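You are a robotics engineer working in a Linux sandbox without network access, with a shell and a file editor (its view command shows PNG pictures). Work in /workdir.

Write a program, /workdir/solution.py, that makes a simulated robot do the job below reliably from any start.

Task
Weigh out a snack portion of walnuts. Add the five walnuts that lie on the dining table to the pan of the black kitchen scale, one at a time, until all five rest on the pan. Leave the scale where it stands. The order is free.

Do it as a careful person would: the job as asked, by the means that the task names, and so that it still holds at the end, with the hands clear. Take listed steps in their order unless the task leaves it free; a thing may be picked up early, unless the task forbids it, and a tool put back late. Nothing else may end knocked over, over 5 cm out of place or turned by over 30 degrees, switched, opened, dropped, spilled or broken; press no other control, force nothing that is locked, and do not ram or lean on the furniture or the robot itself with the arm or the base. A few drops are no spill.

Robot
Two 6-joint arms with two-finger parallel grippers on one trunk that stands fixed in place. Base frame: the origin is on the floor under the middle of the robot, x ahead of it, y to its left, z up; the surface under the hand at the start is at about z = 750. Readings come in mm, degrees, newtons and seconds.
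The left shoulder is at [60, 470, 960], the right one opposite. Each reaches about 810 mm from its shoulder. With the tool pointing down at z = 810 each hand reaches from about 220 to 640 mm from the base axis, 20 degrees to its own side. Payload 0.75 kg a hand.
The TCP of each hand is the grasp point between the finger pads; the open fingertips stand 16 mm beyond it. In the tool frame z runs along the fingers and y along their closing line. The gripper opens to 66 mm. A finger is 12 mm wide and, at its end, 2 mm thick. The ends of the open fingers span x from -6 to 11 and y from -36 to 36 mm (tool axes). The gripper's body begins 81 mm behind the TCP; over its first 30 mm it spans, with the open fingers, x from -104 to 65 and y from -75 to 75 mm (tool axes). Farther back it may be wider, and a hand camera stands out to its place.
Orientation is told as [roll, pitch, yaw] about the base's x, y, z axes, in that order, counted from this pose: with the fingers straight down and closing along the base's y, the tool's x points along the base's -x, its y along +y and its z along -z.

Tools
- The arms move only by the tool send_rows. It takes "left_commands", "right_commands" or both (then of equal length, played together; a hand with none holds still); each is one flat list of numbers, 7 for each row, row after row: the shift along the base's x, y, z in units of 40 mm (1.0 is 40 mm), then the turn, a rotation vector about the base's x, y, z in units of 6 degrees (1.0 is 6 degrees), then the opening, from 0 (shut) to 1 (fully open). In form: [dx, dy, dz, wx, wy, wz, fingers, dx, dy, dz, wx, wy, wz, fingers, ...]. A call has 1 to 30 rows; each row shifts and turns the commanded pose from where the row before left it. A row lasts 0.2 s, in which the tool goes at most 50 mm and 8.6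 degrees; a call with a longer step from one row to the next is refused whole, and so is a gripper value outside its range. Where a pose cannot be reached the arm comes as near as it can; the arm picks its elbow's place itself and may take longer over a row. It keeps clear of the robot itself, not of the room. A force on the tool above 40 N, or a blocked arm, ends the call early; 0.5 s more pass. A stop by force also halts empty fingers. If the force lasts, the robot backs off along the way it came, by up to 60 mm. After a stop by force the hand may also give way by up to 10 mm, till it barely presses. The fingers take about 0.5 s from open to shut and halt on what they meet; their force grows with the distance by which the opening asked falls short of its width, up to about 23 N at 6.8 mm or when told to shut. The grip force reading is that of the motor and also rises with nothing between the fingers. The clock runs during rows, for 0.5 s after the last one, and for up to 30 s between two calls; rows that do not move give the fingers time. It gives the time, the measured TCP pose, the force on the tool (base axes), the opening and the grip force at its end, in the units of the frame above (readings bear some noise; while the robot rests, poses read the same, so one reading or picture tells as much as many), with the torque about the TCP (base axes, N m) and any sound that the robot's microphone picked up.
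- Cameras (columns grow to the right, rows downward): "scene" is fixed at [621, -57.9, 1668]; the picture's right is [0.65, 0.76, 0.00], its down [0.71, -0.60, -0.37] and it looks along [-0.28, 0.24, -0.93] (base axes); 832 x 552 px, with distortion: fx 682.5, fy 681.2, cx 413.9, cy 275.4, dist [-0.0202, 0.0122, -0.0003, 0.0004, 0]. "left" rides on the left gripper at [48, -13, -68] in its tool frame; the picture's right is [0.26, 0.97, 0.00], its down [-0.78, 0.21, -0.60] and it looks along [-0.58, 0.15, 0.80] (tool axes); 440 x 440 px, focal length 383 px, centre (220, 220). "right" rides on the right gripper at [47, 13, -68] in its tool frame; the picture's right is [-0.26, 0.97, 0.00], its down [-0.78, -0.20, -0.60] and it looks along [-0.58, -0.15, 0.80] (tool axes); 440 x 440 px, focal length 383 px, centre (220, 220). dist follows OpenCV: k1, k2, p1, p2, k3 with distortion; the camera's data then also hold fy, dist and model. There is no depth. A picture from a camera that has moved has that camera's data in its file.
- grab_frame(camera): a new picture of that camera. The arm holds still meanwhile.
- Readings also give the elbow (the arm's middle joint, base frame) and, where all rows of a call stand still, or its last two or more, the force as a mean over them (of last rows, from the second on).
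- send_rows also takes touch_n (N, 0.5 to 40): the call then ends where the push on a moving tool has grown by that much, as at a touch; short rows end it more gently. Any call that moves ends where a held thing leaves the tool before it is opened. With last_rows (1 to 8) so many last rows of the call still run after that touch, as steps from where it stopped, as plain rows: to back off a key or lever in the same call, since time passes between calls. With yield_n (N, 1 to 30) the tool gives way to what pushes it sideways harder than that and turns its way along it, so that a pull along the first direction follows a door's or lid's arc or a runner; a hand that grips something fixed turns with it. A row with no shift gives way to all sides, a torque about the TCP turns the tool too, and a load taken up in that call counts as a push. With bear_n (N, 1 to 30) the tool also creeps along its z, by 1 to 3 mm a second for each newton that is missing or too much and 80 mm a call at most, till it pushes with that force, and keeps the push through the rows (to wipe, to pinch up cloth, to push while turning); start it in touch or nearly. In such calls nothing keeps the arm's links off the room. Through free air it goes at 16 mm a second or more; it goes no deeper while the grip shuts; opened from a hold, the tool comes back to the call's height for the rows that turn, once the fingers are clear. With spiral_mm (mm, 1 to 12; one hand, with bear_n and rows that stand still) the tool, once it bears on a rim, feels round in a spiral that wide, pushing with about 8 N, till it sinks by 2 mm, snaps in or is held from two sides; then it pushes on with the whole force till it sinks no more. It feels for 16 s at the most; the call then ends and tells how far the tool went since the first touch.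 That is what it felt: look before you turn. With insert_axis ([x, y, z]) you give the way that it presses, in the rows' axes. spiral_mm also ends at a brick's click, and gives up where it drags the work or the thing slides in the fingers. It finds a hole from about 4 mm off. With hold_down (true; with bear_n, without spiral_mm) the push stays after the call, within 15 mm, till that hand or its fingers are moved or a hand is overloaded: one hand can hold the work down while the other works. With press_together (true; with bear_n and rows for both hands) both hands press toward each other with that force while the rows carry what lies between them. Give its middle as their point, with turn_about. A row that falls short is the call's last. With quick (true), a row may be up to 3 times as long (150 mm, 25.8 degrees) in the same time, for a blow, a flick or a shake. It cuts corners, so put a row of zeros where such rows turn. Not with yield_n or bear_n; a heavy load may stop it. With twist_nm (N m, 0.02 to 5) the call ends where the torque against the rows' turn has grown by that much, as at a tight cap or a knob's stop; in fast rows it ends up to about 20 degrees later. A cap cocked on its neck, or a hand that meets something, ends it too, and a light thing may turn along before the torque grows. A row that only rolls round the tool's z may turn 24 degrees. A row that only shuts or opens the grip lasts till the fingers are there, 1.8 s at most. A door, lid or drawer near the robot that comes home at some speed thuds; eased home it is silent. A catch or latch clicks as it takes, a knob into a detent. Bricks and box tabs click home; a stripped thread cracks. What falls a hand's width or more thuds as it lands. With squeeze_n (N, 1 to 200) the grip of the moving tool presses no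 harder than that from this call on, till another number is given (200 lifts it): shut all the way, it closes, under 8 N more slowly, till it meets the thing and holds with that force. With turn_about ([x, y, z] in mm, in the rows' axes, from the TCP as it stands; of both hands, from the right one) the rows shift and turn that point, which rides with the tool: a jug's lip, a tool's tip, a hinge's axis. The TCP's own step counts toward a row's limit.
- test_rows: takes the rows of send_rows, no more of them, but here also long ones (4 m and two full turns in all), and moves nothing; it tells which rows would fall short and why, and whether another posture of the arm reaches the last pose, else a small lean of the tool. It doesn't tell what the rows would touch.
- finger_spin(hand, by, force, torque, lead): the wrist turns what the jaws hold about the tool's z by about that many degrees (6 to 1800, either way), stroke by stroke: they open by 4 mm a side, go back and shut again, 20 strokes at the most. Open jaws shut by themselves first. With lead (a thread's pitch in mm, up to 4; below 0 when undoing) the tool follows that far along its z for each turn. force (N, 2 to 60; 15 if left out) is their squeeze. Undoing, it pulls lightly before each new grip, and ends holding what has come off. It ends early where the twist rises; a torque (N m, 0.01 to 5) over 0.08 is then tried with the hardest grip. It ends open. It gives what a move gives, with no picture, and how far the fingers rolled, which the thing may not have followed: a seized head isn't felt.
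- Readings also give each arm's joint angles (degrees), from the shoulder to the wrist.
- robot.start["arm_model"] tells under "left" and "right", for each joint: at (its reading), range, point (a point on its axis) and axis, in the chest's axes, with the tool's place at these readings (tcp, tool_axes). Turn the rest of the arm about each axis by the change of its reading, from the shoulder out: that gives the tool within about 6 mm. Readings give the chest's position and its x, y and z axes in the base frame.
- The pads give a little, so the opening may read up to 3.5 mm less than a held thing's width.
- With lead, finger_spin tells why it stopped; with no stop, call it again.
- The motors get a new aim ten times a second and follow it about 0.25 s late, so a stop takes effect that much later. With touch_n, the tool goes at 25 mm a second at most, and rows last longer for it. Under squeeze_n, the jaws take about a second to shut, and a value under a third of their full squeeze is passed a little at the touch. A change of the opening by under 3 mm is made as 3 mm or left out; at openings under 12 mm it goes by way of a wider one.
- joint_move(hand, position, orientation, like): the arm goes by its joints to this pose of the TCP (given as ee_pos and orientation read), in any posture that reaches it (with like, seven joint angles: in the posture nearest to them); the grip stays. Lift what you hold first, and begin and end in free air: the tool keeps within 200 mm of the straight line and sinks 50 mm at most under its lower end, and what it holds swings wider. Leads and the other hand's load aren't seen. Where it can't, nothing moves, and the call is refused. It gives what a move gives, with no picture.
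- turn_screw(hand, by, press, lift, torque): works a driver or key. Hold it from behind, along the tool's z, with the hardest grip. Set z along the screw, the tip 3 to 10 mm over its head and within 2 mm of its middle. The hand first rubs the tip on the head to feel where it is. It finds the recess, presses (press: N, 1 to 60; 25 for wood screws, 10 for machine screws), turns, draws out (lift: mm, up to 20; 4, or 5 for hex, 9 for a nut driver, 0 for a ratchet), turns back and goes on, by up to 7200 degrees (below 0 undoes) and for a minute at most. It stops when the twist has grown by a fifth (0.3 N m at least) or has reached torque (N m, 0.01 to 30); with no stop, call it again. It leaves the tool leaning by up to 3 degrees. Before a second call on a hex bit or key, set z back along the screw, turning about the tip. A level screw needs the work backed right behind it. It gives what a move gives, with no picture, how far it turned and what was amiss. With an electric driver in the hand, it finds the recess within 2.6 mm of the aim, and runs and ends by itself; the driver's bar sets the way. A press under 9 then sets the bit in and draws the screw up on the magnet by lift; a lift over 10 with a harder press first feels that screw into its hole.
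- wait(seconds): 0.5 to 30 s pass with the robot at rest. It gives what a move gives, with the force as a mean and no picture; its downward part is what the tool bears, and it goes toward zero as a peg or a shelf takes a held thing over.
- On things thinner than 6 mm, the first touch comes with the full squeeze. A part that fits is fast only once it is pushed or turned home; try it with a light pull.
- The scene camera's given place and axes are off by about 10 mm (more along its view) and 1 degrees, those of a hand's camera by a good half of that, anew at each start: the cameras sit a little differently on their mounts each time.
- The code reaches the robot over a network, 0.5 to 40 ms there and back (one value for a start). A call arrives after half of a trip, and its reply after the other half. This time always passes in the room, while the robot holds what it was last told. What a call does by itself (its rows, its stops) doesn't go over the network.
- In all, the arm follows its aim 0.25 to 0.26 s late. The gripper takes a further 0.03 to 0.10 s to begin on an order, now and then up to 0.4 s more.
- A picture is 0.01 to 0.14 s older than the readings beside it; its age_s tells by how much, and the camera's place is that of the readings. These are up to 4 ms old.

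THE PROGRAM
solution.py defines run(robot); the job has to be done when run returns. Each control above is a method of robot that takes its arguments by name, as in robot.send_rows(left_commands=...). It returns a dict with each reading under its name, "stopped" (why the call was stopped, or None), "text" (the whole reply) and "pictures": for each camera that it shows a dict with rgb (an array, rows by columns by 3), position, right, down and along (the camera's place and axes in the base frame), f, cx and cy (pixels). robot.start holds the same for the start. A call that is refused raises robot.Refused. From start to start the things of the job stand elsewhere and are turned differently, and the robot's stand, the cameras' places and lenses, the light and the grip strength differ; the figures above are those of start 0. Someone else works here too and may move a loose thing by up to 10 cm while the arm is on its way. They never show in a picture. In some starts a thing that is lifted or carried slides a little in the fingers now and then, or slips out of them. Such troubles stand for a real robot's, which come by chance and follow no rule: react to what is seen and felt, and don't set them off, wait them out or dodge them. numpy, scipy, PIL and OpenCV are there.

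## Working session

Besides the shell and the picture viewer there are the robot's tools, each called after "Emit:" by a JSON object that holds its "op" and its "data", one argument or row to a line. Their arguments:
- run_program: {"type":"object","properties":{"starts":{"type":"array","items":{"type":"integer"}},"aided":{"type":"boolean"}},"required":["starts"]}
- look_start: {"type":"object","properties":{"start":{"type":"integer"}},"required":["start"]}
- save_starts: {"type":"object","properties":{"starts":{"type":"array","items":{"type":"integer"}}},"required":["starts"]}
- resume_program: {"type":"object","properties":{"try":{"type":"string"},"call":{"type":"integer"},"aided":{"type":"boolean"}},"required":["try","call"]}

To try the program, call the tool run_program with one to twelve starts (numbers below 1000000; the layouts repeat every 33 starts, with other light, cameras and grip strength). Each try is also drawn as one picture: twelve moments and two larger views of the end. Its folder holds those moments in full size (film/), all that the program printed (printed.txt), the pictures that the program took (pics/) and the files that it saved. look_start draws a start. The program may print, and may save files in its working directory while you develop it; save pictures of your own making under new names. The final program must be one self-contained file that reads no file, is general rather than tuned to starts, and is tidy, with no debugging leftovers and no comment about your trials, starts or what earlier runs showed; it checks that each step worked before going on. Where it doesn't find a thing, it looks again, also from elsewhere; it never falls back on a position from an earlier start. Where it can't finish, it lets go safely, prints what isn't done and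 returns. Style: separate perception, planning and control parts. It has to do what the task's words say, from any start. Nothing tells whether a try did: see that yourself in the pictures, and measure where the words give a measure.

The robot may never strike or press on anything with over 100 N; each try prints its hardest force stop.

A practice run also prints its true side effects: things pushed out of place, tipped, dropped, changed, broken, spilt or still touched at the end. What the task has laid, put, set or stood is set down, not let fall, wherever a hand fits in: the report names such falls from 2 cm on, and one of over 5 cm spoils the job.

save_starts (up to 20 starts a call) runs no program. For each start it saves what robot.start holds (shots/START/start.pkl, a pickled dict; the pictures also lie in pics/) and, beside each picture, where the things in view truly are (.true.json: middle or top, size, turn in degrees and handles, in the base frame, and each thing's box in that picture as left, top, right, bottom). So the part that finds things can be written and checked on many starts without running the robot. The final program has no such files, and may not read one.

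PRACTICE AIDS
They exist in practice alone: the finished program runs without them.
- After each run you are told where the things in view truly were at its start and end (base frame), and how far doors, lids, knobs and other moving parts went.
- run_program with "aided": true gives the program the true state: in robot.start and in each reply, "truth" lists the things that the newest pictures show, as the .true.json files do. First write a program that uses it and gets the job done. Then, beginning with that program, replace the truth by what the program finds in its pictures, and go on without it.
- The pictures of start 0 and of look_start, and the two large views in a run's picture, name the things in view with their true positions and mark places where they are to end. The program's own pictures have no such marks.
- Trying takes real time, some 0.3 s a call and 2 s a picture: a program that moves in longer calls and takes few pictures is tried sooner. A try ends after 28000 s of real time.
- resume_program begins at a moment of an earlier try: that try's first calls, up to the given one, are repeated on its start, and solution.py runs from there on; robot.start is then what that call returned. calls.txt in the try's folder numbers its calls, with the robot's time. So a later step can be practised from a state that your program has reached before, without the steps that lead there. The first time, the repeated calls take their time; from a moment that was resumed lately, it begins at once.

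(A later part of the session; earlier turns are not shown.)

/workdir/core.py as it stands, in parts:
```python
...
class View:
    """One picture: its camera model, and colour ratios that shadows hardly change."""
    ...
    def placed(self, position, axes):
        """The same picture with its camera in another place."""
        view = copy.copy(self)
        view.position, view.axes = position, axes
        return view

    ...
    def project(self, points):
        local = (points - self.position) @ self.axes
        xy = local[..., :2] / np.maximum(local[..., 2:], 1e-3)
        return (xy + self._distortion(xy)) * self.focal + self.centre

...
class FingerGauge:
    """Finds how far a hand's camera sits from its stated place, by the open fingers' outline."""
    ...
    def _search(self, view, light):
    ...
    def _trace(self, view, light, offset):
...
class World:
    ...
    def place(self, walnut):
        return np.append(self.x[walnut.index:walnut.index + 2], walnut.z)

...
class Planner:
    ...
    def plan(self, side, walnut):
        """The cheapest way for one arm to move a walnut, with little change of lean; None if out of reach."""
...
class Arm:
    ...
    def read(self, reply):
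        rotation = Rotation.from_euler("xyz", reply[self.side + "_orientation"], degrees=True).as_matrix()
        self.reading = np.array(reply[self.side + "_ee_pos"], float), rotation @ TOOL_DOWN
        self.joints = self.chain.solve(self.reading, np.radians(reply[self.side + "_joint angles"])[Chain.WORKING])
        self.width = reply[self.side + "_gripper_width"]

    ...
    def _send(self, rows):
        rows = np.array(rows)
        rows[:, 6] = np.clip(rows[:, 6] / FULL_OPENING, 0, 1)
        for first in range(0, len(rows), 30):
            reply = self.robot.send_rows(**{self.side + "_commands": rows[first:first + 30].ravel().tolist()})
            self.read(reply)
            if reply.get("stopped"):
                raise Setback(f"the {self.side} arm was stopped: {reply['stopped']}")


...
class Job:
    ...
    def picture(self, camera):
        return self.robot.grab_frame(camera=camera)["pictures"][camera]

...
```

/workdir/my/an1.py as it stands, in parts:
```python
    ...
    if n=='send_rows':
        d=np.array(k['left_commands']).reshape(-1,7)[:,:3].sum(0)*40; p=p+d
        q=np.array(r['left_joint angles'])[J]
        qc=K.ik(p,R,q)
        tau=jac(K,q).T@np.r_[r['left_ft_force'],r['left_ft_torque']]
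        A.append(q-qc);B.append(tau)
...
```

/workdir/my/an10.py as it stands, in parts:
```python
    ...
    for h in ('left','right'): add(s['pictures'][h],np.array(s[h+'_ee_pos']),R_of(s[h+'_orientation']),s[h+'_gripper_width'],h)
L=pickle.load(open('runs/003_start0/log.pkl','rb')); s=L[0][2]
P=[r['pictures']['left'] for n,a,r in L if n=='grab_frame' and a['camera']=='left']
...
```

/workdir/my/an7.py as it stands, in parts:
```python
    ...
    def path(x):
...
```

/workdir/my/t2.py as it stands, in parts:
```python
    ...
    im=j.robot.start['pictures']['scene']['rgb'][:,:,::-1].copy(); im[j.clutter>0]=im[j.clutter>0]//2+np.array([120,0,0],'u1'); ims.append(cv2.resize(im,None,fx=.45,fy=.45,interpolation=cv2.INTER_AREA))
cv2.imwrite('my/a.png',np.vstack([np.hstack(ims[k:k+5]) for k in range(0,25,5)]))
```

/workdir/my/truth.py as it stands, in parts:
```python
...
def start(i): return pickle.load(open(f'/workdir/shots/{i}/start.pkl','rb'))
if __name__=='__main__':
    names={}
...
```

```bash
cd /workdir; cat > my/devtail.py <<'E'


# ---- development logging
import pickle, time, traceback


class Logged:
    def __init__(self, robot):
        self._r, self.start, self.Refused = robot, robot.start, robot.Refused
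        self.log = [("start", {}, robot.start, "")]
        self.tag = ""
        self.t = 0

    def __getattr__(self, name):
        def call(**k):
            try:
                r = getattr(self._r, name)(**k)
            except self.Refused as e:
                print("REFUSED", name, e)
                raise
            where = ">".join(f"{f.name}:{f.lineno}" for f in traceback.extract_stack()[:-1] if f.filename.endswith("solution.py") and f.name not in ("run", "_send", "_follow", "picture"))
            self.log.append((name, k, r, where))
            self.t = r.get("time_s", self.t)
            if r.get("stopped"):
                print("STOPPED", len(self.log) - 1, where, r["stopped"])
            extra = [l for l in r.get("text", "").split("\n") if "sound" in l.lower() or "heard" in l.lower()]
            if extra:
                print("SOUND", len(self.log) - 1, where, extra)
            return r
        return call


def run(robot):
    np.set_printoptions(precision=1, suppress=True, linewidth=200)
    robot = Logged(robot)
    job = Job(robot)
    transfer, check = job.transfer, job.check_hold

    def logged_transfer(plan):
        z = plan.pick[:, 2]
        print(f"[{len(robot.log)} t={robot.t:.0f}] {plan.side} walnut {job.world.place(plan.walnut)} lean {np.degrees(np.arccos(-z[2])):.0f} slot {plan.slot} cost {plan.cost:.0f}",
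              "gauge", [(None if a.gauge.offset is None else a.gauge.offset.round(1).tolist(), round(float(a.gauge.share), 2)) for a in job.arms.values()])
        return transfer(plan)

    job.transfer = logged_transfer
    try:
        job.run()
    except BaseException:
        print(traceback.format_exc())
    print("calls", len(robot.log), "time", robot.t)
    for entry in robot.log:
        for p in (entry[2].get("pictures") or {}).values():
            if entry[0] != "start" and "rgb" in p:
                p["png"] = cv2.imencode(".png", np.asarray(p.pop("rgb")))[1]
    pickle.dump(robot.log, open("log.pkl", "wb"))
E
cat > my/mk.sh <<'E'
#!/bin/sh
cd /workdir; cat core.py my/devtail.py > solution.py; python3 -c "import ast;ast.parse(open('solution.py').read())"
E
chmod +x my/mk.sh; my/mk.sh; df -h /workdir | tail -1
```

```text
/dev/vda        252G  1.6G   80G   2% /
```

Emit:
{"op": "run_program", "data": {
  "starts": [2],
  "aided": true
}}

```text
start 2: the program ran to its end; ended at 460 s after 182 calls; force stops 0; side effects: none; picture: runs/005_start2/film.png
truly, at the start (base frame, mm): walnut middle [411.0, -102.0, 761.0], turned 125.0 degrees; kitchen scale pan top [518.0, 50.0, 768.0], turned -90.0 degrees; walnut middle [533.0, -100.0, 761.0], turned -122.0 degrees; walnut middle [590.0, 229.0, 761.0], turned -129.0 degrees; walnut middle [461.0, 252.0, 761.0], turned -39.0 degrees; walnut middle [362.0, 190.0, 761.0], turned 86.0 degrees; kitchen scale tare button middle [414.0, -5.0, 769.0], slid to -0.0 (shut 0.0, open 2.0); mug middle [612.0, -204.0, 798.0], turned -50.0 degrees; kitchen scale middle [500.0, 50.0, 759.0], turned -90.0 degrees; lunch box lid middle [780.0, 248.0, 804.0], turned to -0.0 degrees (shut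 0.0, open 130.0); empty seltzer can middle [750.0, -250.0, 811.0], turned -90.0 degrees; lunch box middle [780.0, 250.0, 775.0], turned 0.0 degrees; salt shaker middle [750.0, 50.0, 794.0], turned -90.0 degrees
truly, at the end (base frame, mm): walnut middle [411.0, -102.0, 761.0], turned 125.0 degrees; kitchen scale pan top [518.0, 50.0, 768.0], turned -90.0 degrees; walnut middle [476.0, 10.0, 779.0], turned -66.0 degrees; walnut middle [590.0, 229.0, 761.0], turned -129.0 degrees; walnut middle [461.0, 252.0, 761.0], turned -39.0 degrees; walnut middle [362.0, 190.0, 761.0], turned 86.0 degrees; kitchen scale tare button middle [414.0, -5.0, 769.0], slid to -0.0 (shut 0.0, open 2.0); kitchen scale middle [500.0, 50.0, 759.0], turned -90.0 degrees; mug middle [612.0, -204.0, 798.0], turned -50.0 degrees; empty seltzer can middle [750.0, -250.0, 811.0], turned -90.0 degrees
truly, parts that move: kitchen scale tare button slides from 0 (shut) to 2 (open) mm: -0 at the start, -0 to -0 on the way, -0 at the end; lunch box lid turns from 0 (shut) to 130 (open) degrees: -0 at the start, -0 to -0 on the way, -0 at the end
ost 10 gauge [(None, 0.0), ([-1.3, 2.0, 3.1], 0.86)]
Trying again: the left camera does not show the fingertips clearly.
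[90 t=212] left walnut [ 408.7 -105.2  761. ] lean 30 slot [-20.  38.] cost 10 gauge [(None, 0.0), ([-1.3, 2.0, 3.1], 0.86)]
Trying again: the left camera does not show the fingertips clearly.
[98 t=233] left walnut [ 408.8 -105.4  761. ] lean 30 slot [-20.  38.] cost 10 gauge [(None, 0.0), ([-1.3, 2.0, 3.1], 0.86)]
Trying again: the left camera does not show the fingertips clearly.
[106 t=255] left walnut [ 408.7 -105.6  761. ] lean 30 slot [-20.  38.] cost 10 gauge [(None, 0.0), ([-1.3, 2.0, 3.1], 0.86)]
Trying again: the left camera does not show the fingertips clearly.
[114 t=276] left walnut [ 408.8 -105.9  761. ] lean 30 slot [-20.  38.] cost 10 gauge [(None, 0.0), ([-1.3, 2.0, 3.1], 0.86)]
Trying again: the left camera does not show the fingertips clearly.
[122 t=297] left walnut [ 408.7 -105.9  761. ] lean 30 slot [-20.  38.] cost 10 gauge [(None, 0.0), ([-1.3, 2.0, 3.1], 0.86)]
Trying again: the left camera does not show the fingertips clearly.
[130 t=318] left walnut [ 408.8 -106.1  761. ] lean 30 slot [-20.  38.] cost 10 gauge [(None, 0.0), ([-1.3, 2.0, 3.1], 0.86)]
Trying again: the left camera does not show the fingertips clearly.
[138 t=340] left walnut [ 408.8 -106.4  761. ] lean 30 slot [-20.  38.] cost 10 gauge [(None, 0.0), ([-1.3, 2.0, 3.1], 0.86)]
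Trying again: the left camera does not show the fingertips clearly.
[146 t=361] left walnut [ 408.7 -106.5  761. ] lean 30 slot [-20.  38.] cost 10 gauge [(None, 0.0), ([-1.3, 2.0, 3.1], 0.86)]
Trying again: the left camera does not show the fingertips clearly.
[154 t=383] left walnut [ 408.7 -106.7  761. ] lean 30 slot [-20.  38.] cost 10 gauge [(None, 0.0), ([-1.3, 2.0, 3.1], 0.86)]
Trying again: the left camera does not show the fingertips clearly.
[162 t=404] left walnut [ 408.7 -106.9  761. ] lean 30 slot [-20.  38.] cost 10 gauge [(None, 0.0), ([-1.3, 2.0, 3.1], 0.86)]
Trying again: the left camera does not show the fingertips clearly.
[170 t=426] left walnut [ 408.7 -107.1  761. ] lean 30 slot [-20.  38.] cost 10 gauge [(None, 0.0), ([-1.3, 2.0, 3.1], 0.86)]
Trying again: the left camera does not show the fingertips clearly.
[178 t=447] left walnut [ 408.6 -107.2  761. ] lean 30 slot [-20.  38.] cost 10 gauge [(None, 0.0), ([-1.3, 2.0, 3.1], 0.86)]
Trying again: the left camera does not show the fingertips clearly.
1 of 5 walnuts rest on the pan.
calls 183 time 459.9
```

```bash
cd /workdir; head -8 runs/005_start2/printed.txt; ls runs/005_start2 runs/005_start2/pics | head -60; cat > my/lg.py <<'E'
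import pickle,cv2,numpy as np,sys,glob
def load(run):
    d=sorted(glob.glob(f'/workdir/runs/{run}*'))[0]
    log=pickle.load(open(d+'/log.pkl','rb'))
    for e in log:
        for p in (e[2].get('pictures') or {}).values():
            if 'png' in p: p['rgb']=cv2.imdecode(p.pop('png'),1)
    return log
def sheet(ims,out,cols=4,h=330):
    ims=[cv2.resize(i,(int(i.shape[1]*h/i.shape[0]),h),interpolation=cv2.INTER_AREA) for i in ims]
    w=max(i.shape[1] for i in ims); ims=[np.pad(i,((0,0),(0,w-i.shape[1]),(0,0))) for i in ims]
    while len(ims)%cols: ims.append(ims[0]*0)
    cv2.imwrite(out,np.vstack([np.hstack(ims[k:k+cols]) for k in range(0,len(ims),cols)]))
if __name__=='__main__':
    log=load(sys.argv[1]); a,b=int(sys.argv[2]),int(sys.argv[3]); ims=[]
    for i,(n,k,r,w) in enumerate(log):
        if not a<=i<=b: continue
        if n=='send_rows':
            s='left' if 'left_commands' in k else 'right'
            print(i,w.split('>',1)[-1],s[0],len(k[s+'_commands'])//7,r['time_s'],r[s+'_ee_pos'],r[s+'_orientation'],'w',r[s+'_gripper_width'],r[s+'_grip_force'],'F',r[s+'_ft_force'])
        elif n=='grab_frame':
            print(i,w.split('>',1)[-1],k)
            if k['camera']!='scene' or len(sys.argv)>4:
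                im=r['pictures'][k['camera']]['rgb'][:,:,::-1].copy(); cv2.putText(im,str(i),(5,25),0,0.9,(0,255,255),2); ims.append(im)
    if ims: sheet(ims,'my/a.png')
E
python3 my/lg.py 005 0 48
```

```text
[6 t=12] right walnut [525.  -93.4 761. ] lean 15 slot [-20. -38.] cost 6 gauge [(None, 0.0), (None, 0.0)]
[34 t=65] left walnut [ 407.4 -103.4  761. ] lean 30 slot [-20.  38.] cost 10 gauge [(None, 0.0), ([-1.3, 2.0, 3.1], 0.86)]
Trying again: the left camera does not show the fingertips clearly.
[42 t=86] left walnut [ 408.5 -104.8  761. ] lean 30 slot [-20.  38.] cost 10 gauge [(None, 0.0), ([-1.3, 2.0, 3.1], 0.86)]
Trying again: the left camera does not show the fingertips clearly.
[50 t=107] left walnut [ 408.6 -104.6  761. ] lean 30 slot [-20.  38.] cost 10 gauge [(None, 0.0), ([-1.3, 2.0, 3.1], 0.86)]
Trying again: the left camera does not show the fingertips clearly.
[58 t=128] left walnut [ 408.6 -104.3  761. ] lean 30 slot [-20.  38.] cost 10 gauge [(None, 0.0), ([-1.3, 2.0, 3.1], 0.86)]
runs/005_start2:
calls.txt
film
film.png
log.pkl
pics
printed.txt
solution.py

runs/005_start2/pics:
000_left.json
000_left.png
000_right.json
000_right.png
000_scene.json
000_scene.png
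007_scene.json
007_scene.png
011_right.json
011_right.png
014_right.json
014_right.png
016_right.json
016_right.png
018_right.json
018_right.png
029_right.json
029_right.png
039_right.json
039_right.png
043_scene.json
043_scene.png
047_left.json
047_left.png
050_left.json
050_left.png
054_scene.json
054_scene.png
058_left.json
058_left.png
061_left.json
061_left.png
065_scene.json
065_scene.png
069_left.json
069_left.png
071_left.json
071_left.png
075_scene.json
075_scene.png
079_left.json
079_left.png
081_left.json
081_left.png
085_scene.json
085_scene.png
089_left.json
089_left.png
091_left.json
091_left.png
1 park:984>travel:1019>move:882 l 5 3.4 [416.5, 276.6, 973.4] [0.3, 1.1, -0.2] w 66.0 0.1 F [-0.7, -0.7, -9.1]
2 park:984>travel:1023>move:882 l 13 6.6 [298.6, 469.8, 1081.2] [0.3, 0.6, 2.6] w 66.0 0.1 F [13.7, -1.0, 5.3]
3 park:984>travel:1019>move:882 r 5 8.2 [401.6, -111.6, 978.8] [-0.9, 1.0, 0.0] w 66.0 0.1 F [2.7, 0.2, -7.1]
4 park:984>travel:1023>move:882 r 19 12.5 [299.8, -469.6, 1086.3] [0.0, -1.0, -0.7] w 66.0 0.1 F [12.3, 2.0, 4.6]
5 survey:991 {'camera': 'scene'}
6 transfer:1069>approach:1041>travel:1022>move:882 r 21 20.0 [439.7, -84.4, 986.9] [1.1, -15.4, -7.2] w 66.0 0.1 F [-14.5, -18.3, -6.6]
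7 transfer:1069>approach:1041>travel:1023>move:882 r 6 21.7 [438.6, -82.2, 911.1] [1.1, -15.6, -7.0] w 66.0 0.0 F [2.1, 2.4, 6.8]
8 transfer:1069>approach:1042>follow:1028>look_from_hand:971 {'camera': 'right'}
9 transfer:1069>approach:1049>move:882 r 10 25.1 [497.1, -91.9, 841.2] [1.7, -15.3, -7.7] w 66.0 0.1 F [-15.5, -13.7, 2.5]
10 transfer:1069>approach:1050>follow:1028>look_from_hand:971 {'camera': 'right'}
11 transfer:1069>approach:1055>move:882 r 10 28.1 [521.5, -95.0, 800.4] [3.0, -15.2, -8.5] w 46.0 0.0 F [-16.1, -15.0, 4.2]
12 transfer:1069>approach:1056>follow:1028>look_from_hand:971 {'camera': 'right'}
13 transfer:1069>approach:1055>move:882 r 6 30.0 [529.3, -96.7, 777.0] [2.7, -15.1, -8.0] w 46.0 0.0 F [-17.0, -14.9, 5.7]
14 transfer:1069>approach:1056>follow:1028>look_from_hand:971 {'camera': 'right'}
15 transfer:1069>approach:1057>move:882 r 5 31.6 [529.5, -96.8, 772.9] [2.7, -15.2, -8.5] w 46.0 0.0 F [-14.3, -12.4, 4.7]
16 transfer:1074>set_opening:893 r 3 33.1 [530.1, -95.8, 772.8] [2.8, -15.3, -8.5] w 29.0 0.0 F [-17.4, -16.7, 3.3]
17 transfer:1075>set_opening:893 r 6 35.3 [530.1, -95.4, 772.8] [2.7, -15.4, -8.4] w 24.4 24.8 F [-2.5, -3.0, 5.1]
18 transfer:1080>move:882 r 6 37.0 [526.9, -97.2, 801.4] [1.9, -14.6, -7.8] w 24.4 24.7 F [-2.1, -1.6, -8.0]
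19 transfer:1080>move:882 r 5 38.6 [530.0, -95.3, 808.9] [2.8, -15.4, -8.5] w 24.4 24.7 F [9.6, 8.9, -5.7]
20 transfer:1080>move:882 r 19 42.9 [476.1, 10.4, 818.2] [2.0, -22.4, 47.4] w 24.4 24.6 F [-13.4, -14.4, 3.7]
21 transfer:1080>move:882 r 5 44.5 [474.2, 11.6, 810.9] [1.9, -21.8, 47.4] w 24.4 24.6 F [-12.7, -15.7, 1.9]
22 transfer:1082>look_from_hand:971 {'camera': 'right'}
23 transfer:1083>move:882 r 5 46.2 [472.7, 10.2, 799.3] [1.9, -21.8, 47.4] w 24.4 24.6 F [3.6, 4.3, 5.5]
24 transfer:1085>move:882 r 5 47.7 [474.1, 14.3, 794.7] [1.6, -22.2, 47.5] w 24.4 24.9 F [-0.7, -2.0, 5.7]
25 transfer:1085>move:882 r 5 49.2 [472.1, 11.8, 793.0] [1.8, -22.0, 47.5] w 24.4 24.7 F [17.5, 22.1, -1.0]
26 transfer:1085>move:882 r 5 50.8 [473.2, 10.1, 792.8] [1.5, -21.6, 47.4] w 24.4 24.8 F [-18.4, -18.4, 5.3]
27 transfer:1086>set_opening:893 r 5 53.1 [474.8, 7.3, 790.1] [1.5, -21.0, 47.0] w 35.4 0.1 F [-4.1, -5.1, 3.6]
28 transfer:1087>move:882 r 8 55.2 [472.5, 6.7, 811.4] [1.7, -20.6, 47.4] w 35.4 0.1 F [8.6, 8.5, -7.9]
29 transfer:1089>move:882 r 8 57.4 [449.0, -15.4, 855.4] [1.8, -21.4, 47.2] w 66.0 0.1 F [17.6, 19.1, -4.8]
30 transfer:1090>look_from_hand:971 {'camera': 'right'}
31 park:984>travel:1019>move:882 r 8 59.9 [447.9, -14.1, 983.8] [1.7, -21.7, 47.9] w 66.0 0.0 F [0.3, -0.7, -8.0]
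32 park:984>travel:1023>move:882 r 23 65.1 [305.3, -467.1, 1088.1] [1.5, -2.3, -0.6] w 66.0 0.1 F [12.4, 0.7, 4.2]
33 survey:991 {'camera': 'scene'}
34 transfer:1069>approach:1041>travel:1022>move:882 l 23 72.3 [346.9, 9.9, 973.5] [-0.6, -28.1, -56.0] w 66.0 0.0 F [-8.8, 15.1, -1.0]
35 transfer:1069>approach:1041>travel:1023>move:882 l 7 74.3 [347.0, 7.2, 873.2] [-0.8, -28.2, -55.9] w 66.0 0.1 F [2.0, -1.9, 5.8]
36 transfer:1069>approach:1042>follow:1028>look_from_hand:971 {'camera': 'left'}
37 transfer:1069>approach:1049>move:882 l 9 77.3 [388.5, -57.6, 825.6] [-1.1, -24.0, -55.1] w 66.0 0.0 F [-14.2, 21.0, 1.4]
38 transfer:1069>approach:1050>follow:1028>look_from_hand:971 {'camera': 'left'}
39 park:984>travel:1019>move:882 l 9 80.1 [387.9, -55.6, 966.5] [-1.1, -23.2, -55.0] w 66.0 0.2 F [-4.5, 6.3, -9.1]
40 park:984>travel:1023>move:882 l 26 85.9 [295.5, 470.4, 1084.3] [0.6, 1.4, 3.4] w 66.0 0.1 F [12.5, -0.7, 5.0]
41 survey:991 {'camera': 'scene'}
42 transfer:1069>approach:1041>travel:1022>move:882 l 23 93.2 [346.4, 6.0, 976.4] [-1.1, -27.6, -55.4] w 66.0 0.1 F [-6.7, 11.9, -0.7]
43 transfer:1069>approach:1041>travel:1023>move:882 l 7 95.1 [349.9, 5.8, 873.8] [-1.4, -27.5, -54.7] w 66.0 0.1 F [1.5, -3.5, 6.0]
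44 transfer:1069>approach:1042>follow:1028>look_from_hand:971 {'camera': 'left'}
45 transfer:1069>approach:1049>move:882 l 9 98.2 [385.1, -57.0, 820.5] [-1.3, -27.9, -54.6] w 66.0 0.1 F [-11.6, 20.2, 1.5]
46 transfer:1069>approach:1050>follow:1028>look_from_hand:971 {'camera': 'left'}
47 park:984>travel:1019>move:882 l 9 101.0 [383.8, -54.3, 968.2] [-1.8, -27.4, -54.7] w 66.0 0.0 F [-0.2, 1.4, -10.5]
48 park:984>travel:1023>move:882 l 26 106.7 [296.3, 470.4, 1081.5] [0.8, 1.5, 3.8] w 66.0 0.0 F [12.0, -0.7, 5.3]
```

View /workdir/my/a.png

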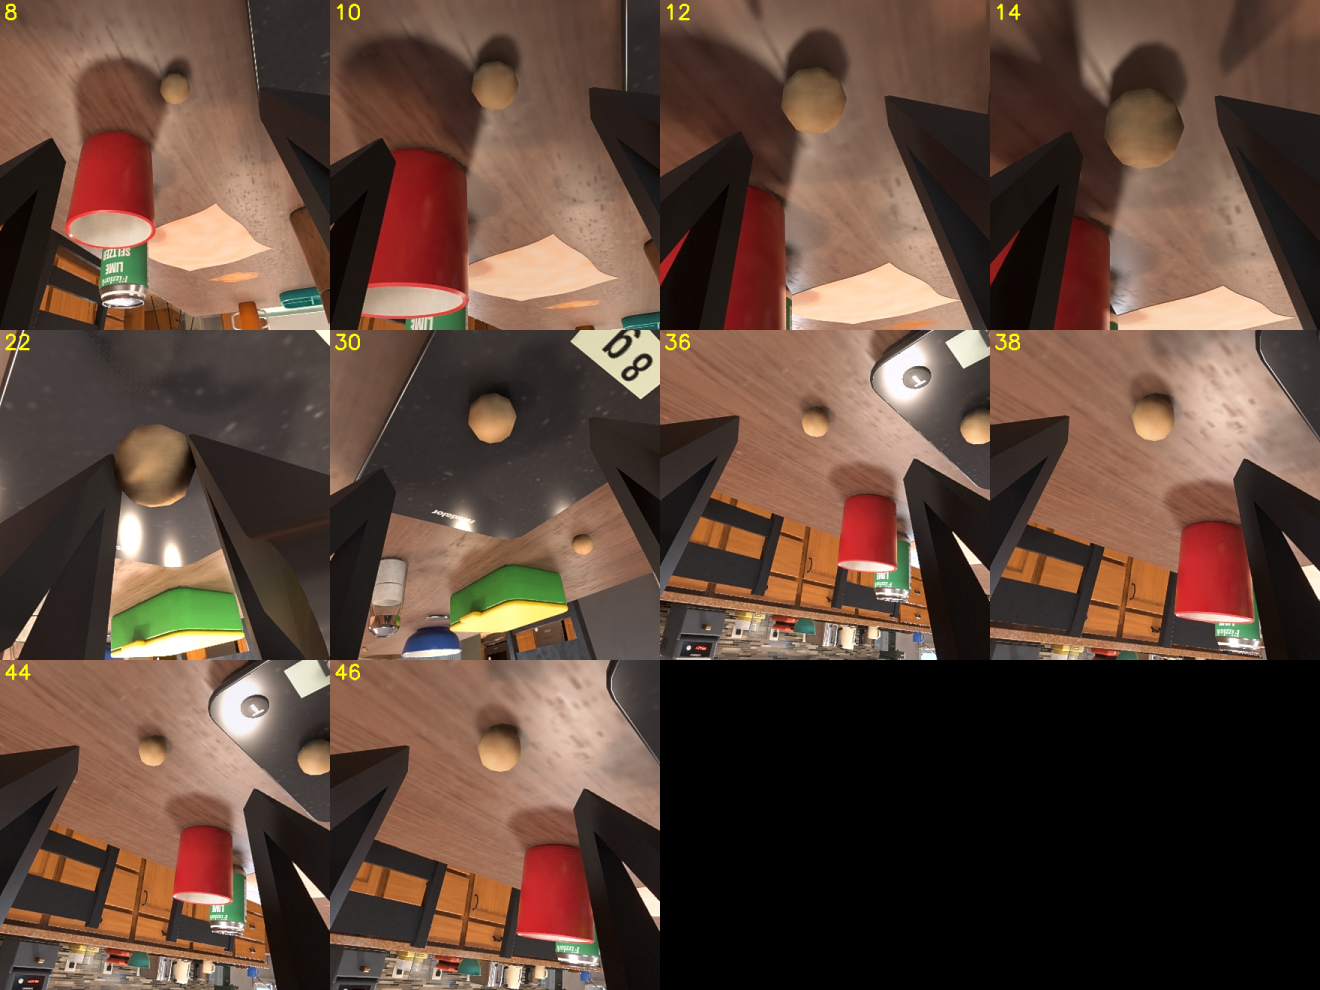

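```bash
cd /workdir; cat > my/t4.py <<'E'
import sys,time; sys.path.insert(0,'my'); sys.path.insert(0,'.')
from lg import *; from core import *
np.set_printoptions(precision=1,suppress=True,linewidth=200)
log=load('005'); ims=[]
for side,ids in (('left',[0,36,38]),('right',[0,8,10])):
    g=FingerGauge()
    for i in ids:
        r=log[i][2]; p=r['pictures'][side]
        rr=[e[2] for e in log[:i+1] if side+'_ee_pos' in e[2]][-1]
        R=Rotation.from_euler('xyz',rr[side+'_orientation'],degrees=True).as_matrix()@TOOL_DOWN; pos=np.array(rr[side+'_ee_pos'])
        v=View(p); v=v.placed((v.position-pos)@R,R.T@v.axes)
        g.lights.append(v.light); light=np.max(g.lights,0)
        o=g._search(v,light); o0=o.copy()
        for _ in range(3):
            edge,normal,seen=g._trace(v,light,o)
            miss=lambda x: np.sum((v.project(g.points-x)-edge)*normal,axis=1)
            o=least_squares(lambda x:miss(x)*seen,o,loss='cauchy').x
        print(side,i,v.position,o0,o,'\n',(miss(o)*np.where(seen,1,np.nan)).reshape(6,10))
    im=cv2.resize(p['rgb'][:,:,::-1],None,fx=2,fy=2,interpolation=cv2.INTER_CUBIC)
    for q in v.project(g.points-o): cv2.circle(im,tuple(((q+.5)*2).astype(int).tolist()),1,(0,255,0),-1)
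    ims.append(im[60:500])
cv2.imwrite('my/a.png',np.vstack(ims))
E
python3 my/t4.py
```

```text
left 0 [ 48.2 -12.7 -68.1] [  4.5  -2.3 -15. ] [  4.1  -2.2 -14. ] 
 [[ nan -0.2 -0.5 -0.5 -0.5 -0.7 -0.5 -0.7 -0.7 -0.7]
 [-0.5 -0.5 -0.3 -0.3 -0.3 -0.3 -0.3 -0.3 -0.3 -0.3]
 [ 0.2  0.2  0.2  0.2  0.2  0.2 -0.   0.2  0.2  0.2]
 [ 2.3  2.3  2.5  2.8  3.3  3.3  3.5  3.5  3.8  4. ]
 [ 1.3  1.3  0.8  1.   1.3  1.5  1.8  1.3  1.3  1.5]
 [-0.5 -0.5 -0.7 -0.5 -0.5 -0.2 -0.2 -0.5 -0.5 -0.2]]
left 36 [ 47.5 -13.1 -68.7] [  4.3  -2.2 -11.4] [  4.8  -1.8 -13.5] 
 [[-0.3 -0.3 -0.3 -0.3 -0.5 -0.5 -0.5 -0.3 -0.8 -0.5]
 [-0.2 -0.5 -0.5 -0.5 -0.2 -0.5 -0.2 -0.5 -0.2 -0.5]
 [ 0.3  0.3  0.   0.3  0.5  0.3  0.   0.5  0.   0.5]
 [ 2.3  2.3  2.5  2.8  3.3  3.   3.3  3.5  3.8  3.8]
 [ 1.2  1.2  0.9  1.2  1.4  1.4  1.7  1.4  1.7  1.7]
 [-0.8 -0.6 -0.6 -0.6 -0.3 -0.3 -0.3 -0.3 -0.3 -0.1]]
left 38 [ 47.3 -13.1 -68.6] [  4.3  -2.2 -11.4] [  4.8  -1.9 -13.7] 
 [[-0.1 -0.4 -0.1 -0.4 -0.4 -0.6 -0.4 -0.4 -0.6 -0.6]
 [-0.2 -0.5 -0.5 -0.2 -0.2 -0.5 -0.5 -0.2 -0.5 -0.5]
 [ 0.2  0.2 -0.   0.2  0.5  0.2 -0.   0.5  0.2  0.5]
 [ 2.4  2.4  2.6  2.9  3.4  3.4  3.7  3.7  3.9  4.2]
 [ 1.3  1.3  1.   1.3  1.5  1.5  1.8  1.5  1.8  2. ]
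 [-0.8 -0.5 -0.5 -0.5 -0.3 -0.3 -0.5 -0.3 -0.3 -0. ]]
right 0 [ 47.6  12.7 -68.3] [-1.5  1.7  3. ] [-1.4  1.8  3.3] 
 [[ nan  nan -0.9  nan  nan  nan  nan  nan  nan -0.9]
 [ 0.3  0.   0.3  0.  -0.2 -0.2 -0.2  0.  -0.2 -0.2]
 [ 0.2  0.2  0.2  0.2 -0.  -0.5 -5.3  nan  nan  nan]
 [-0.2 -0.2  0.1  0.1  0.3  0.6  nan  nan  nan  nan]
 [ 0.3  0.   0.3  0.   0.3  0.   0.   0.   0.3  0. ]
 [-0.6 -0.3 -0.1 -0.3 -0.3 -0.1  0.2  0.2  0.2 -0. ]]
right 8 [ 47.6  12.4 -68.6] [-1.5  1.7  3. ] [-1.4  2.2  3.7] 
 [[ nan  nan  nan  nan  nan  nan  nan  nan  nan -0.7]
 [-0.3 -0.  -0.3 -0.3 -0.3 -0.5 -0.3 -0.  -0.3 -0.5]
 [-0.   0.2  0.2  0.2  0.2  0.2  0.2  0.5  0.2  0.2]
 [-0.2 -0.2  0.3  0.3  0.3  0.5  nan  nan  nan  nan]
 [ 0.2 -0.   0.2 -0.   0.2 -0.  -0.  -0.   0.2  0.2]
 [-0.5 -0.3 -0.  -0.3 -0.3 -0.  -0.   0.2  0.2 -0. ]]
right 10 [ 47.3  12.3 -68.1] [-1.5  1.7  3. ] [-1.  2.  3.] 
 [[ nan  nan  nan  nan  nan  nan -1.1  nan -1.4 -0.9]
 [-0.3 -0.3 -0.3 -0.3 -0.3 -0.5 -0.3 -0.  -0.3 -0.5]
 [ 0.   0.   0.3  0.3  0.   0.3  0.3  0.3  0.3  0. ]
 [-0.1 -0.1  0.4  0.4  0.4  0.6  nan  nan  nan  nan]
 [ 0.3  0.3  0.3  0.   0.3  0.   0.3  0.   0.3  0.3]
 [-0.4 -0.2 -0.2 -0.4 -0.4 -0.2 -0.2  0.1  0.1  0.1]]
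```

View /workdir/my/a.png

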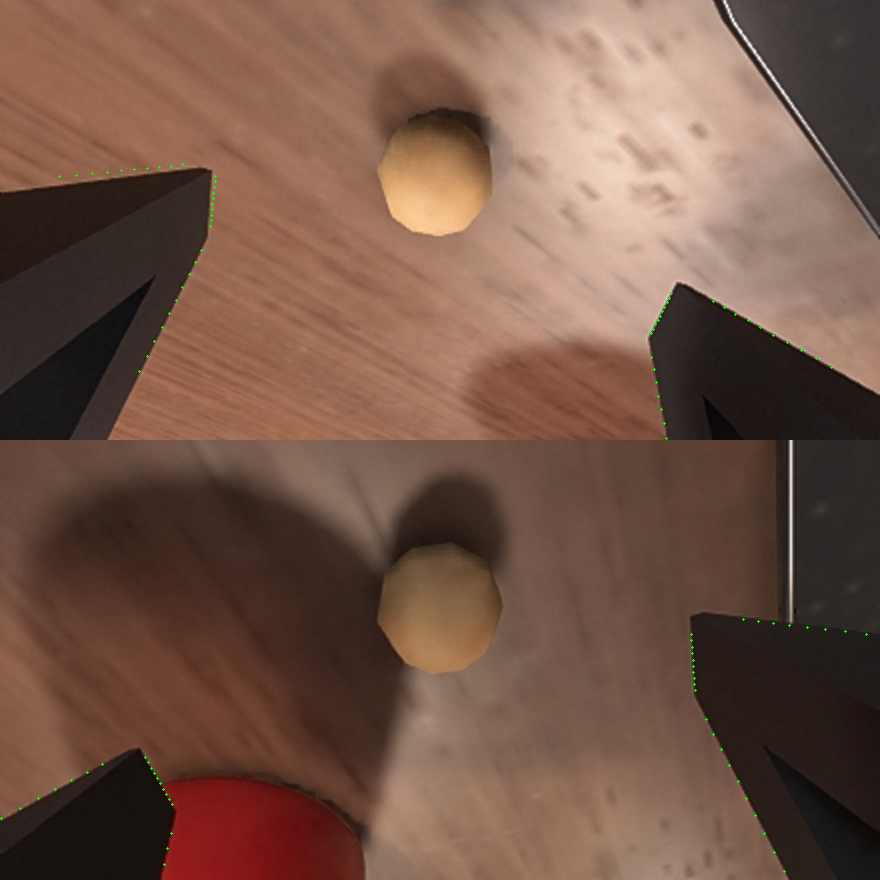

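```bash
cd /workdir; cat > my/t5.py <<'E'
import sys,time; sys.path.insert(0,'my'); sys.path.insert(0,'.')
from truth import *; from core import *
np.set_printoptions(precision=2,suppress=True,linewidth=200)
D=[]
for i in range(40):
  s=start(i)
  for side in SIDES:
    g=FingerGauge(); p=s['pictures'][side]
    R=Rotation.from_euler('xyz',s[side+'_orientation'],degrees=True).as_matrix()@TOOL_DOWN; pos=np.array(s[side+'_ee_pos'])
    v=View(p); v=v.placed((v.position-pos)@R,R.T@v.axes)
    o=g._search(v,v.light)
    for _ in range(3):
        edge,normal,seen=g._trace(v,v.light,o)
        miss=lambda x: np.sum((v.project(g.points-x)-edge)*normal,axis=1)
        o=least_squares(lambda x:miss(x)*seen,o,loss='cauchy').x
    m=miss(o); ok=seen&(np.abs(m)<5)
    cnt=ok.reshape(6,10).sum(1)
    print(i,side,v.position,o,cnt,np.array([np.median(a[b]) if b.any() else np.nan for a,b in zip(m.reshape(6,10),ok.reshape(6,10))]))
    for a in ('light','red','warm','brown','yellow'): setattr(v,a,None)
    D.append((i,side,v,o,edge,normal,ok))
pickle.dump(D,open('my/gauge.pkl','wb'))
E
python3 my/t5.py
```

```text
0 left [ 47.35 -13.02 -68.44] [-2.33 10.88 -1.34] [ 8 10 10  1 10  6] [ 0.05  0.21 -0.25 -1.09 -0.02  0.04]
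0 right [ 47.06  12.67 -68.21] [ 7.84  2.81 -3.62] [ 2 10  3 10 10 10] [-2.29 -0.    1.01  0.2   0.01  0.04]
1 left [ 47.06 -12.34 -68.32] [-4.5   0.72  6.68] [ 1 10 10  0 10 10] [ 0.02  0.25 -0.27   nan -0.24  0.38]
1 right [ 47.55  12.85 -68.03] [-3.57 -3.34  6.11] [ 2 10 10  0 10 10] [-0.62 -0.28  0.28   nan  3.36 -0.3 ]
2 left [ 48.15 -12.73 -68.13] [  4.11  -2.25 -13.98] [ 9 10 10 10 10 10] [-0.46 -0.27  0.21  3.27  1.29 -0.47]
2 right [ 47.6  12.7 -68.3] [-1.39  1.82  3.33] [ 2 10  6  6 10 10] [-0.9  -0.12  0.22  0.09  0.01 -0.05]
3 left [ 47.4  -13.3  -68.51] [ 1.95  2.32 12.06] [ 7 10 10  4 10  9] [ 0.43  0.22 -0.1  -0.58 -0.27  0.27]
3 right [ 47.07  12.37 -68.03] [-1.94 -4.13  3.46] [ 0 10  4  8 10 10] [  nan -0.26  0.91  0.07  0.19 -0.01]
4 left [ 47.08 -12.12 -68.56] [0.12 1.88 0.8 ] [ 0 10 10  6 10 10] [  nan -0.49  0.56  0.4   0.    0.04]
4 right [ 47.67  12.87 -68.23] [0.09 1.66 9.21] [ 0 10  5  5 10 10] [  nan -0.16  3.2  -0.2   0.22 -0.17]
5 left [ 48.1  -12.92 -68.47] [ 0.75 -2.53 -0.65] [ 4 10 10  7 10 10] [-1.85 -0.23  0.25  0.52  0.26 -0.  ]
5 right [ 47.54  12.3  -68.24] [-8.98  1.52 -0.3 ] [ 3 10  1  5 10 10] [-0.01 -0.14 -3.57 -1.2   0.43 -0.81]
6 left [ 47.68 -13.2  -68.78] [ 4.09 -1.82 -5.19] [ 8 10 10  8 10 10] [ 0.21  0.2  -0.02 -0.19 -0.26  0.14]
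6 right [ 47.03  12.49 -68.07] [ 5.85  8.32 -4.96] [ 8 10 10  7 10 10] [-3.86 -1.62  0.5   0.27  0.25 -0.26]
7 left [ 46.96 -12.4  -68.46] [ 3.98  3.9  -2.41] [ 2 10 10  6 10 10] [-1.05  0.21 -0.07 -0.07  0.04  0.01]
7 right [ 47.23  12.95 -68.11] [-2.25  4.13 -6.73] [ 0 10  6  3 10 10] [  nan  0.12 -0.25  4.24 -0.23  0.28]
8 left [ 48.38 -12.5  -68.67] [ 1.6  -0.45 -2.63] [ 8 10 10  0  9 10] [-0.01 -0.25  0.13   nan  2.51 -0.48]
8 right [ 47.64  12.39 -68.36] [0.26 2.69 4.57] [ 3  5  0  4 10 10] [ 2.57  0.25   nan  1.71 -4.17  0.42]
9 left [ 46.62 -12.44 -68.68] [-1.    1.15  0.57] [ 8 10 10  5 10 10] [ 0.41  0.27 -0.26 -0.45 -0.49  0.24]
9 right [ 47.48  12.86 -68.63] [  7.72   8.94 -18.69] [ 3 10  4 10 10 10] [ 0.26  0.15 -2.98 -0.45  0.43 -1.33]
10 left [ 46.82 -13.02 -68.41] [ 1.92 -7.78  6.68] [ 0 10 10 10 10 10] [  nan -0.41  3.45  0.11  0.53 -0.35]
10 right [ 47.26  13.17 -67.92] [-2.25  3.02 -5.61] [ 1 10  9  7 10 10] [-3.58 -0.39  0.76  0.18 -0.   -0.08]
11 left [ 47.46 -11.8  -68.55] [-1.56  0.49 -0.05] [ 1 10 10  0 10 10] [-0.5  -0.2   0.28   nan  2.49 -0.52]
11 right [ 47.66  12.79 -68.29] [ 17.02   5.27 -20.57] [ 0  8  3  6 10 10] [  nan  0.19 -3.03  1.72 -0.21  0.35]
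12 left [ 47.8  -11.92 -68.67] [0.86 0.98 3.24] [ 8 10 10  4 10 10] [-0.25 -0.14 -0.01  0.24  0.25 -0.25]
12 right [ 47.7   12.69 -68.22] [ 0.19  1.97 -3.06] [ 5  6  1  8 10 10] [ 0.24  3.65 -0.58 -0.43  0.26 -1.95]
13 left [ 47.26 -13.42 -68.64] [ 2.25 -4.43 -4.96] [ 8 10 10  6 10  9] [-0.45 -0.23  0.12  3.6   0.93 -0.84]
13 right [ 46.93  12.55 -67.81] [  9.62   3.72 -11.1 ] [ 4  4  1 10 10 10] [ 0.08  0.19  0.32 -0.01 -0.01  0.12]
14 left [ 45.59 -12.46 -65.59] [  8.99  -2.79 -15.28] [10 10 10  1 10 10] [ 0.01 -0.03 -0.03 -0.26  0.26 -0.11]
14 right [ 47.66  12.27 -68.31] [-2.85 -0.46  4.7 ] [ 4 10  6  6 10 10] [ 0.42  1.04 -0.69 -0.2  -0.47  0.32]
15 left [ 48.28 -12.58 -68.9 ] [-5.05  4.12  4.12] [ 8 10 10  4 10  9] [ 0.02 -0.48  0.69  2.5   0.28 -3.67]
15 right [ 47.57  12.59 -68.4 ] [ 10.74   5.56 -12.47] [ 0 10  1 10 10 10] [  nan -0.04 -3.29 -0.41  0.28 -1.08]
16 left [ 47.   -12.84 -68.36] [-1.08  5.83 12.94] [ 7 10 10  1 10  5] [-0.24 -0.24  0.25  3.26  0.16 -1.48]
16 right [ 47.38  12.79 -68.11] [ 4.78  3.11 -3.03] [ 3 10  7  8 10 10] [-4.22 -0.25  2.49 -0.1   0.25 -0.26]
17 left [ 47.1  -13.22 -68.48] [-2.05  5.48  3.52] [ 5 10 10  2  7  9] [-0.   -0.    0.   -0.5   0.24 -0.01]
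17 right [ 47.29  12.75 -68.47] [ 2.94 -1.26 -2.62] [ 2 10 10  9 10 10] [ 1.17  0.54 -0.43 -0.04 -0.3   0.23]
18 left [ 47.98 -13.34 -68.53] [ 1.7   5.25 -8.28] [10 10 10  0 10 10] [ 0.    0.02  0.01   nan -0.02 -0.02]
18 right [ 47.23  12.35 -68.21] [ 4.3   1.11 -6.81] [ 2 10  8 10 10 10] [-0.36  0.21 -0.04  0.12  0.01  0.01]
19 left [ 47.76 -12.74 -68.61] [-5.75 -1.67  6.56] [ 3 10 10  5 10 10] [-0.97 -0.22  0.25  0.29  0.28 -0.24]
19 right [ 47.11  12.35 -68.09] [-7.28 -5.61 12.74] [ 1 10  6  4 10 10] [-0.04  0.18 -0.29 -0.31 -0.    0.04]
20 left [ 46.7  -13.12 -68.79] [ 0.63  1.18 -2.85] [ 7 10 10  6 10 10] [-0.41 -0.3   0.16  3.67  1.29 -0.63]
20 right [ 47.47  12.67 -67.92] [ 1.81 -1.73 -3.5 ] [ 3  0  0 10 10 10] [-0.16   nan   nan  0.06 -0.02  0.09]
21 left [ 47.65 -13.57 -68.51] [-0.64 -0.19  3.47] [ 2 10 10  0 10 10] [ 0.11 -0.01  0.01   nan -0.01 -0.  ]
21 right [ 46.9   12.59 -68.23] [ 1.42 -7.64 -5.59] [ 0 10  7 10 10 10] [  nan -0.46  1.06  0.2   0.02 -0.09]
22 left [ 48.23 -12.93 -68.44] [ 4.01 -4.37 -3.07] [ 8 10 10 10 10 10] [-2.94 -2.27  0.66  0.49  0.71 -0.26]
22 right [ 47.26  12.16 -68.19] [3.78 3.79 0.  ] [ 5 10 10  8 10 10] [-0.2   0.   -0.01  0.3  -0.13  0.22]
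23 left [ 47.67 -13.31 -68.28] [-1.83 -0.   -8.03] [ 5 10 10  0 10 10] [-0.26 -0.07 -0.05   nan  0.39 -0.47]
23 right [ 47.34  12.29 -68.07] [ 2.01 -4.03  2.43] [ 0 10  9  0 10 10] [  nan  0.09 -0.03   nan -0.02  0.11]
24 left [ 47.62 -11.96 -68.45] [11.92 -2.92 -6.18] [ 7 10  9 10 10 10] [-1.6  -0.51  0.55  0.66  0.58 -0.13]
24 right [ 47.83  12.85 -68.11] [-3.58  1.88 -1.22] [ 5  9  0  6 10 10] [-2.57 -0.04   nan  0.43 -0.01  0.04]
25 left [ 48.05 -12.61 -68.35] [-3.23 -2.6   3.62] [ 6 10 10  7 10 10] [-1.03 -0.31  0.32  0.48  0.26 -0.24]
25 right [ 47.51  12.31 -68.12] [ 1.05 -6.65 -4.65] [ 1 10  9 10 10 10] [ 2.94 -4.19  0.83 -0.03  0.2  -0.15]
26 left [ 48.12 -12.22 -68.49] [ 8.65 -6.51  2.61] [ 5 10 10  5 10 10] [ 0.56  0.29 -0.34 -0.24 -0.35  0.27]
26 right [ 47.69  12.37 -67.94] [ 1.89 13.85 -4.57] [ 1  9  1  0 10 10] [-2.21 -0.19  4.5    nan  0.04 -0.2 ]
27 left [ 47.48 -11.92 -68.46] [ 4.17 -5.49  4.89] [ 3 10 10  6 10 10] [-4.76 -0.56  3.09  0.34  0.74 -0.24]
27 right [ 47.75  12.77 -68.31] [-6.26  3.6  -1.32] [ 0 10  7  4 10 10] [  nan -0.41  1.37  1.51  0.27 -0.42]
28 left [ 47.16 -12.42 -68.74] [ 1.72 -2.16 -0.9 ] [ 7 10 10  9 10 10] [-0.77 -0.3   0.35  0.7   0.26  0.03]
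28 right [ 47.45  12.73 -68.25] [-1.53  7.79 -5.23] [ 1 10  1  2 10 10] [-3.26 -0.04 -3.69 -4.76  0.12 -0.17]
29 left [ 47.26 -11.94 -68.62] [-1.21  5.78 -0.97] [ 9 10 10  4 10 10] [-0.58 -0.53  0.26  1.74  0.84 -1.36]
29 right [ 47.83  12.59 -67.96] [-1.89 -5.14 -3.93] [ 1 10  1 10 10 10] [ 4.02 -0.    2.99  0.02  0.01  0.25]
30 left [ 48.05 -12.31 -68.25] [-0.42 -1.57  3.98] [ 6 10 10  4 10 10] [-0.    0.03  0.02 -0.24  0.26  0.  ]
30 right [ 47.57  12.67 -68.12] [ 4.22  6.66 -3.93] [ 6 10 10  7 10 10] [-1.21 -0.79  0.45  0.51  0.26 -0.24]
31 left [ 47.78 -11.84 -69.13] [ 0.08 -0.87 -1.26] [ 6 10  8  8 10 10] [ 0.46  0.37 -0.36 -0.55 -0.24  0.02]
31 right [ 47.65  12.59 -68.18] [-4.43  2.11  7.69] [ 7 10  9  1 10 10] [-0.24 -0.45  0.53  4.77  0.26 -3.89]
32 left [ 48.28 -12.89 -68.6 ] [-5.22  3.06  3.91] [ 6 10 10  1 10 10] [-0.66 -0.28 -0.01  1.19  0.66 -0.69]
32 right [ 47.32  12.34 -68.37] [ 0.33  7.5  -2.46] [ 0 10 10  4 10 10] [  nan -0.   -0.02  0.05  0.01 -0.03]
33 left [ 48.56 -12.34 -68.51] [ 3.4 -1.2 -4.7] [ 2 10 10  5 10 10] [ 0.28  0.05 -0.1  -0.21  0.01 -0.  ]
33 right [ 47.83  12.55 -68.31] [-0.05 -1.29  1.16] [ 5 10 10  2 10 10] [-2.99 -0.46  0.87  0.79  0.47 -0.4 ]
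34 left [ 48.   -12.22 -68.87] [ 2.79 -1.22  2.09] [ 8 10 10  6 10 10] [ 0.22  0.26 -0.1  -0.28 -0.    0.01]
34 right [ 47.57  12.65 -67.95] [-2.43  0.66  3.28] [ 0 10 10  6 10 10] [  nan  0.24 -0.29 -0.19  0.02 -0.02]
35 left [ 46.78 -12.8  -68.79] [-9.22 -0.6   1.02] [ 4 10 10  0 10 10] [ 3.21 -0.35  0.66   nan  2.91 -0.62]
35 right [ 47.55  12.99 -68.18] [-3.95  5.56  6.43] [ 4  9  0  3 10 10] [-1.08  0.18   nan  1.74 -0.06  0.21]
36 left [ 46.98 -12.08 -68.7 ] [-2.52  1.64 -2.62] [ 9 10 10  0 10 10] [-0.25 -0.21  0.03   nan  0.72 -1.41]
36 right [ 47.58  12.76 -68.43] [-0.49  1.52 -5.64] [ 8  9  4  4 10 10] [-0.94 -0.28  0.25  1.19  0.35 -0.23]
37 left [ 47.45 -13.28 -68.49] [-3.82  4.47  2.2 ] [ 8 10 10  5 10 10] [-0.49 -0.21  0.27  3.02  1.52 -0.5 ]
37 right [ 48.77  12.88 -67.42] [ -3.57  -0.78 -14.48] [ 4  9  2 10 10 10] [-1.38 -0.01 -3.5  -0.24  0.42 -2.32]
38 left [ 47.18 -12.12 -68.66] [-12.38   0.01   3.  ] [ 4 10 10  0  3 10] [-0.83 -0.04  0.04   nan  4.81 -0.39]
38 right [ 47.85  12.67 -68.3 ] [ 2.58  0.14 -6.7 ] [ 1 10 10 10 10 10] [ 0.23  0.26 -0.23 -0.01 -0.27  0.24]
39 left [ 47.08 -11.86 -68.62] [ 7.19 -2.95 -4.37] [ 9 10 10  8 10 10] [-0.28 -0.5   0.39  2.97  1.25 -0.49]
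39 right [ 47.65  12.79 -68.38] [ 0.43  6.18 -1.25] [ 2 10  2  6 10 10] [ 3.47  3.13 -1.89 -0.73  0.25 -0.53]
```

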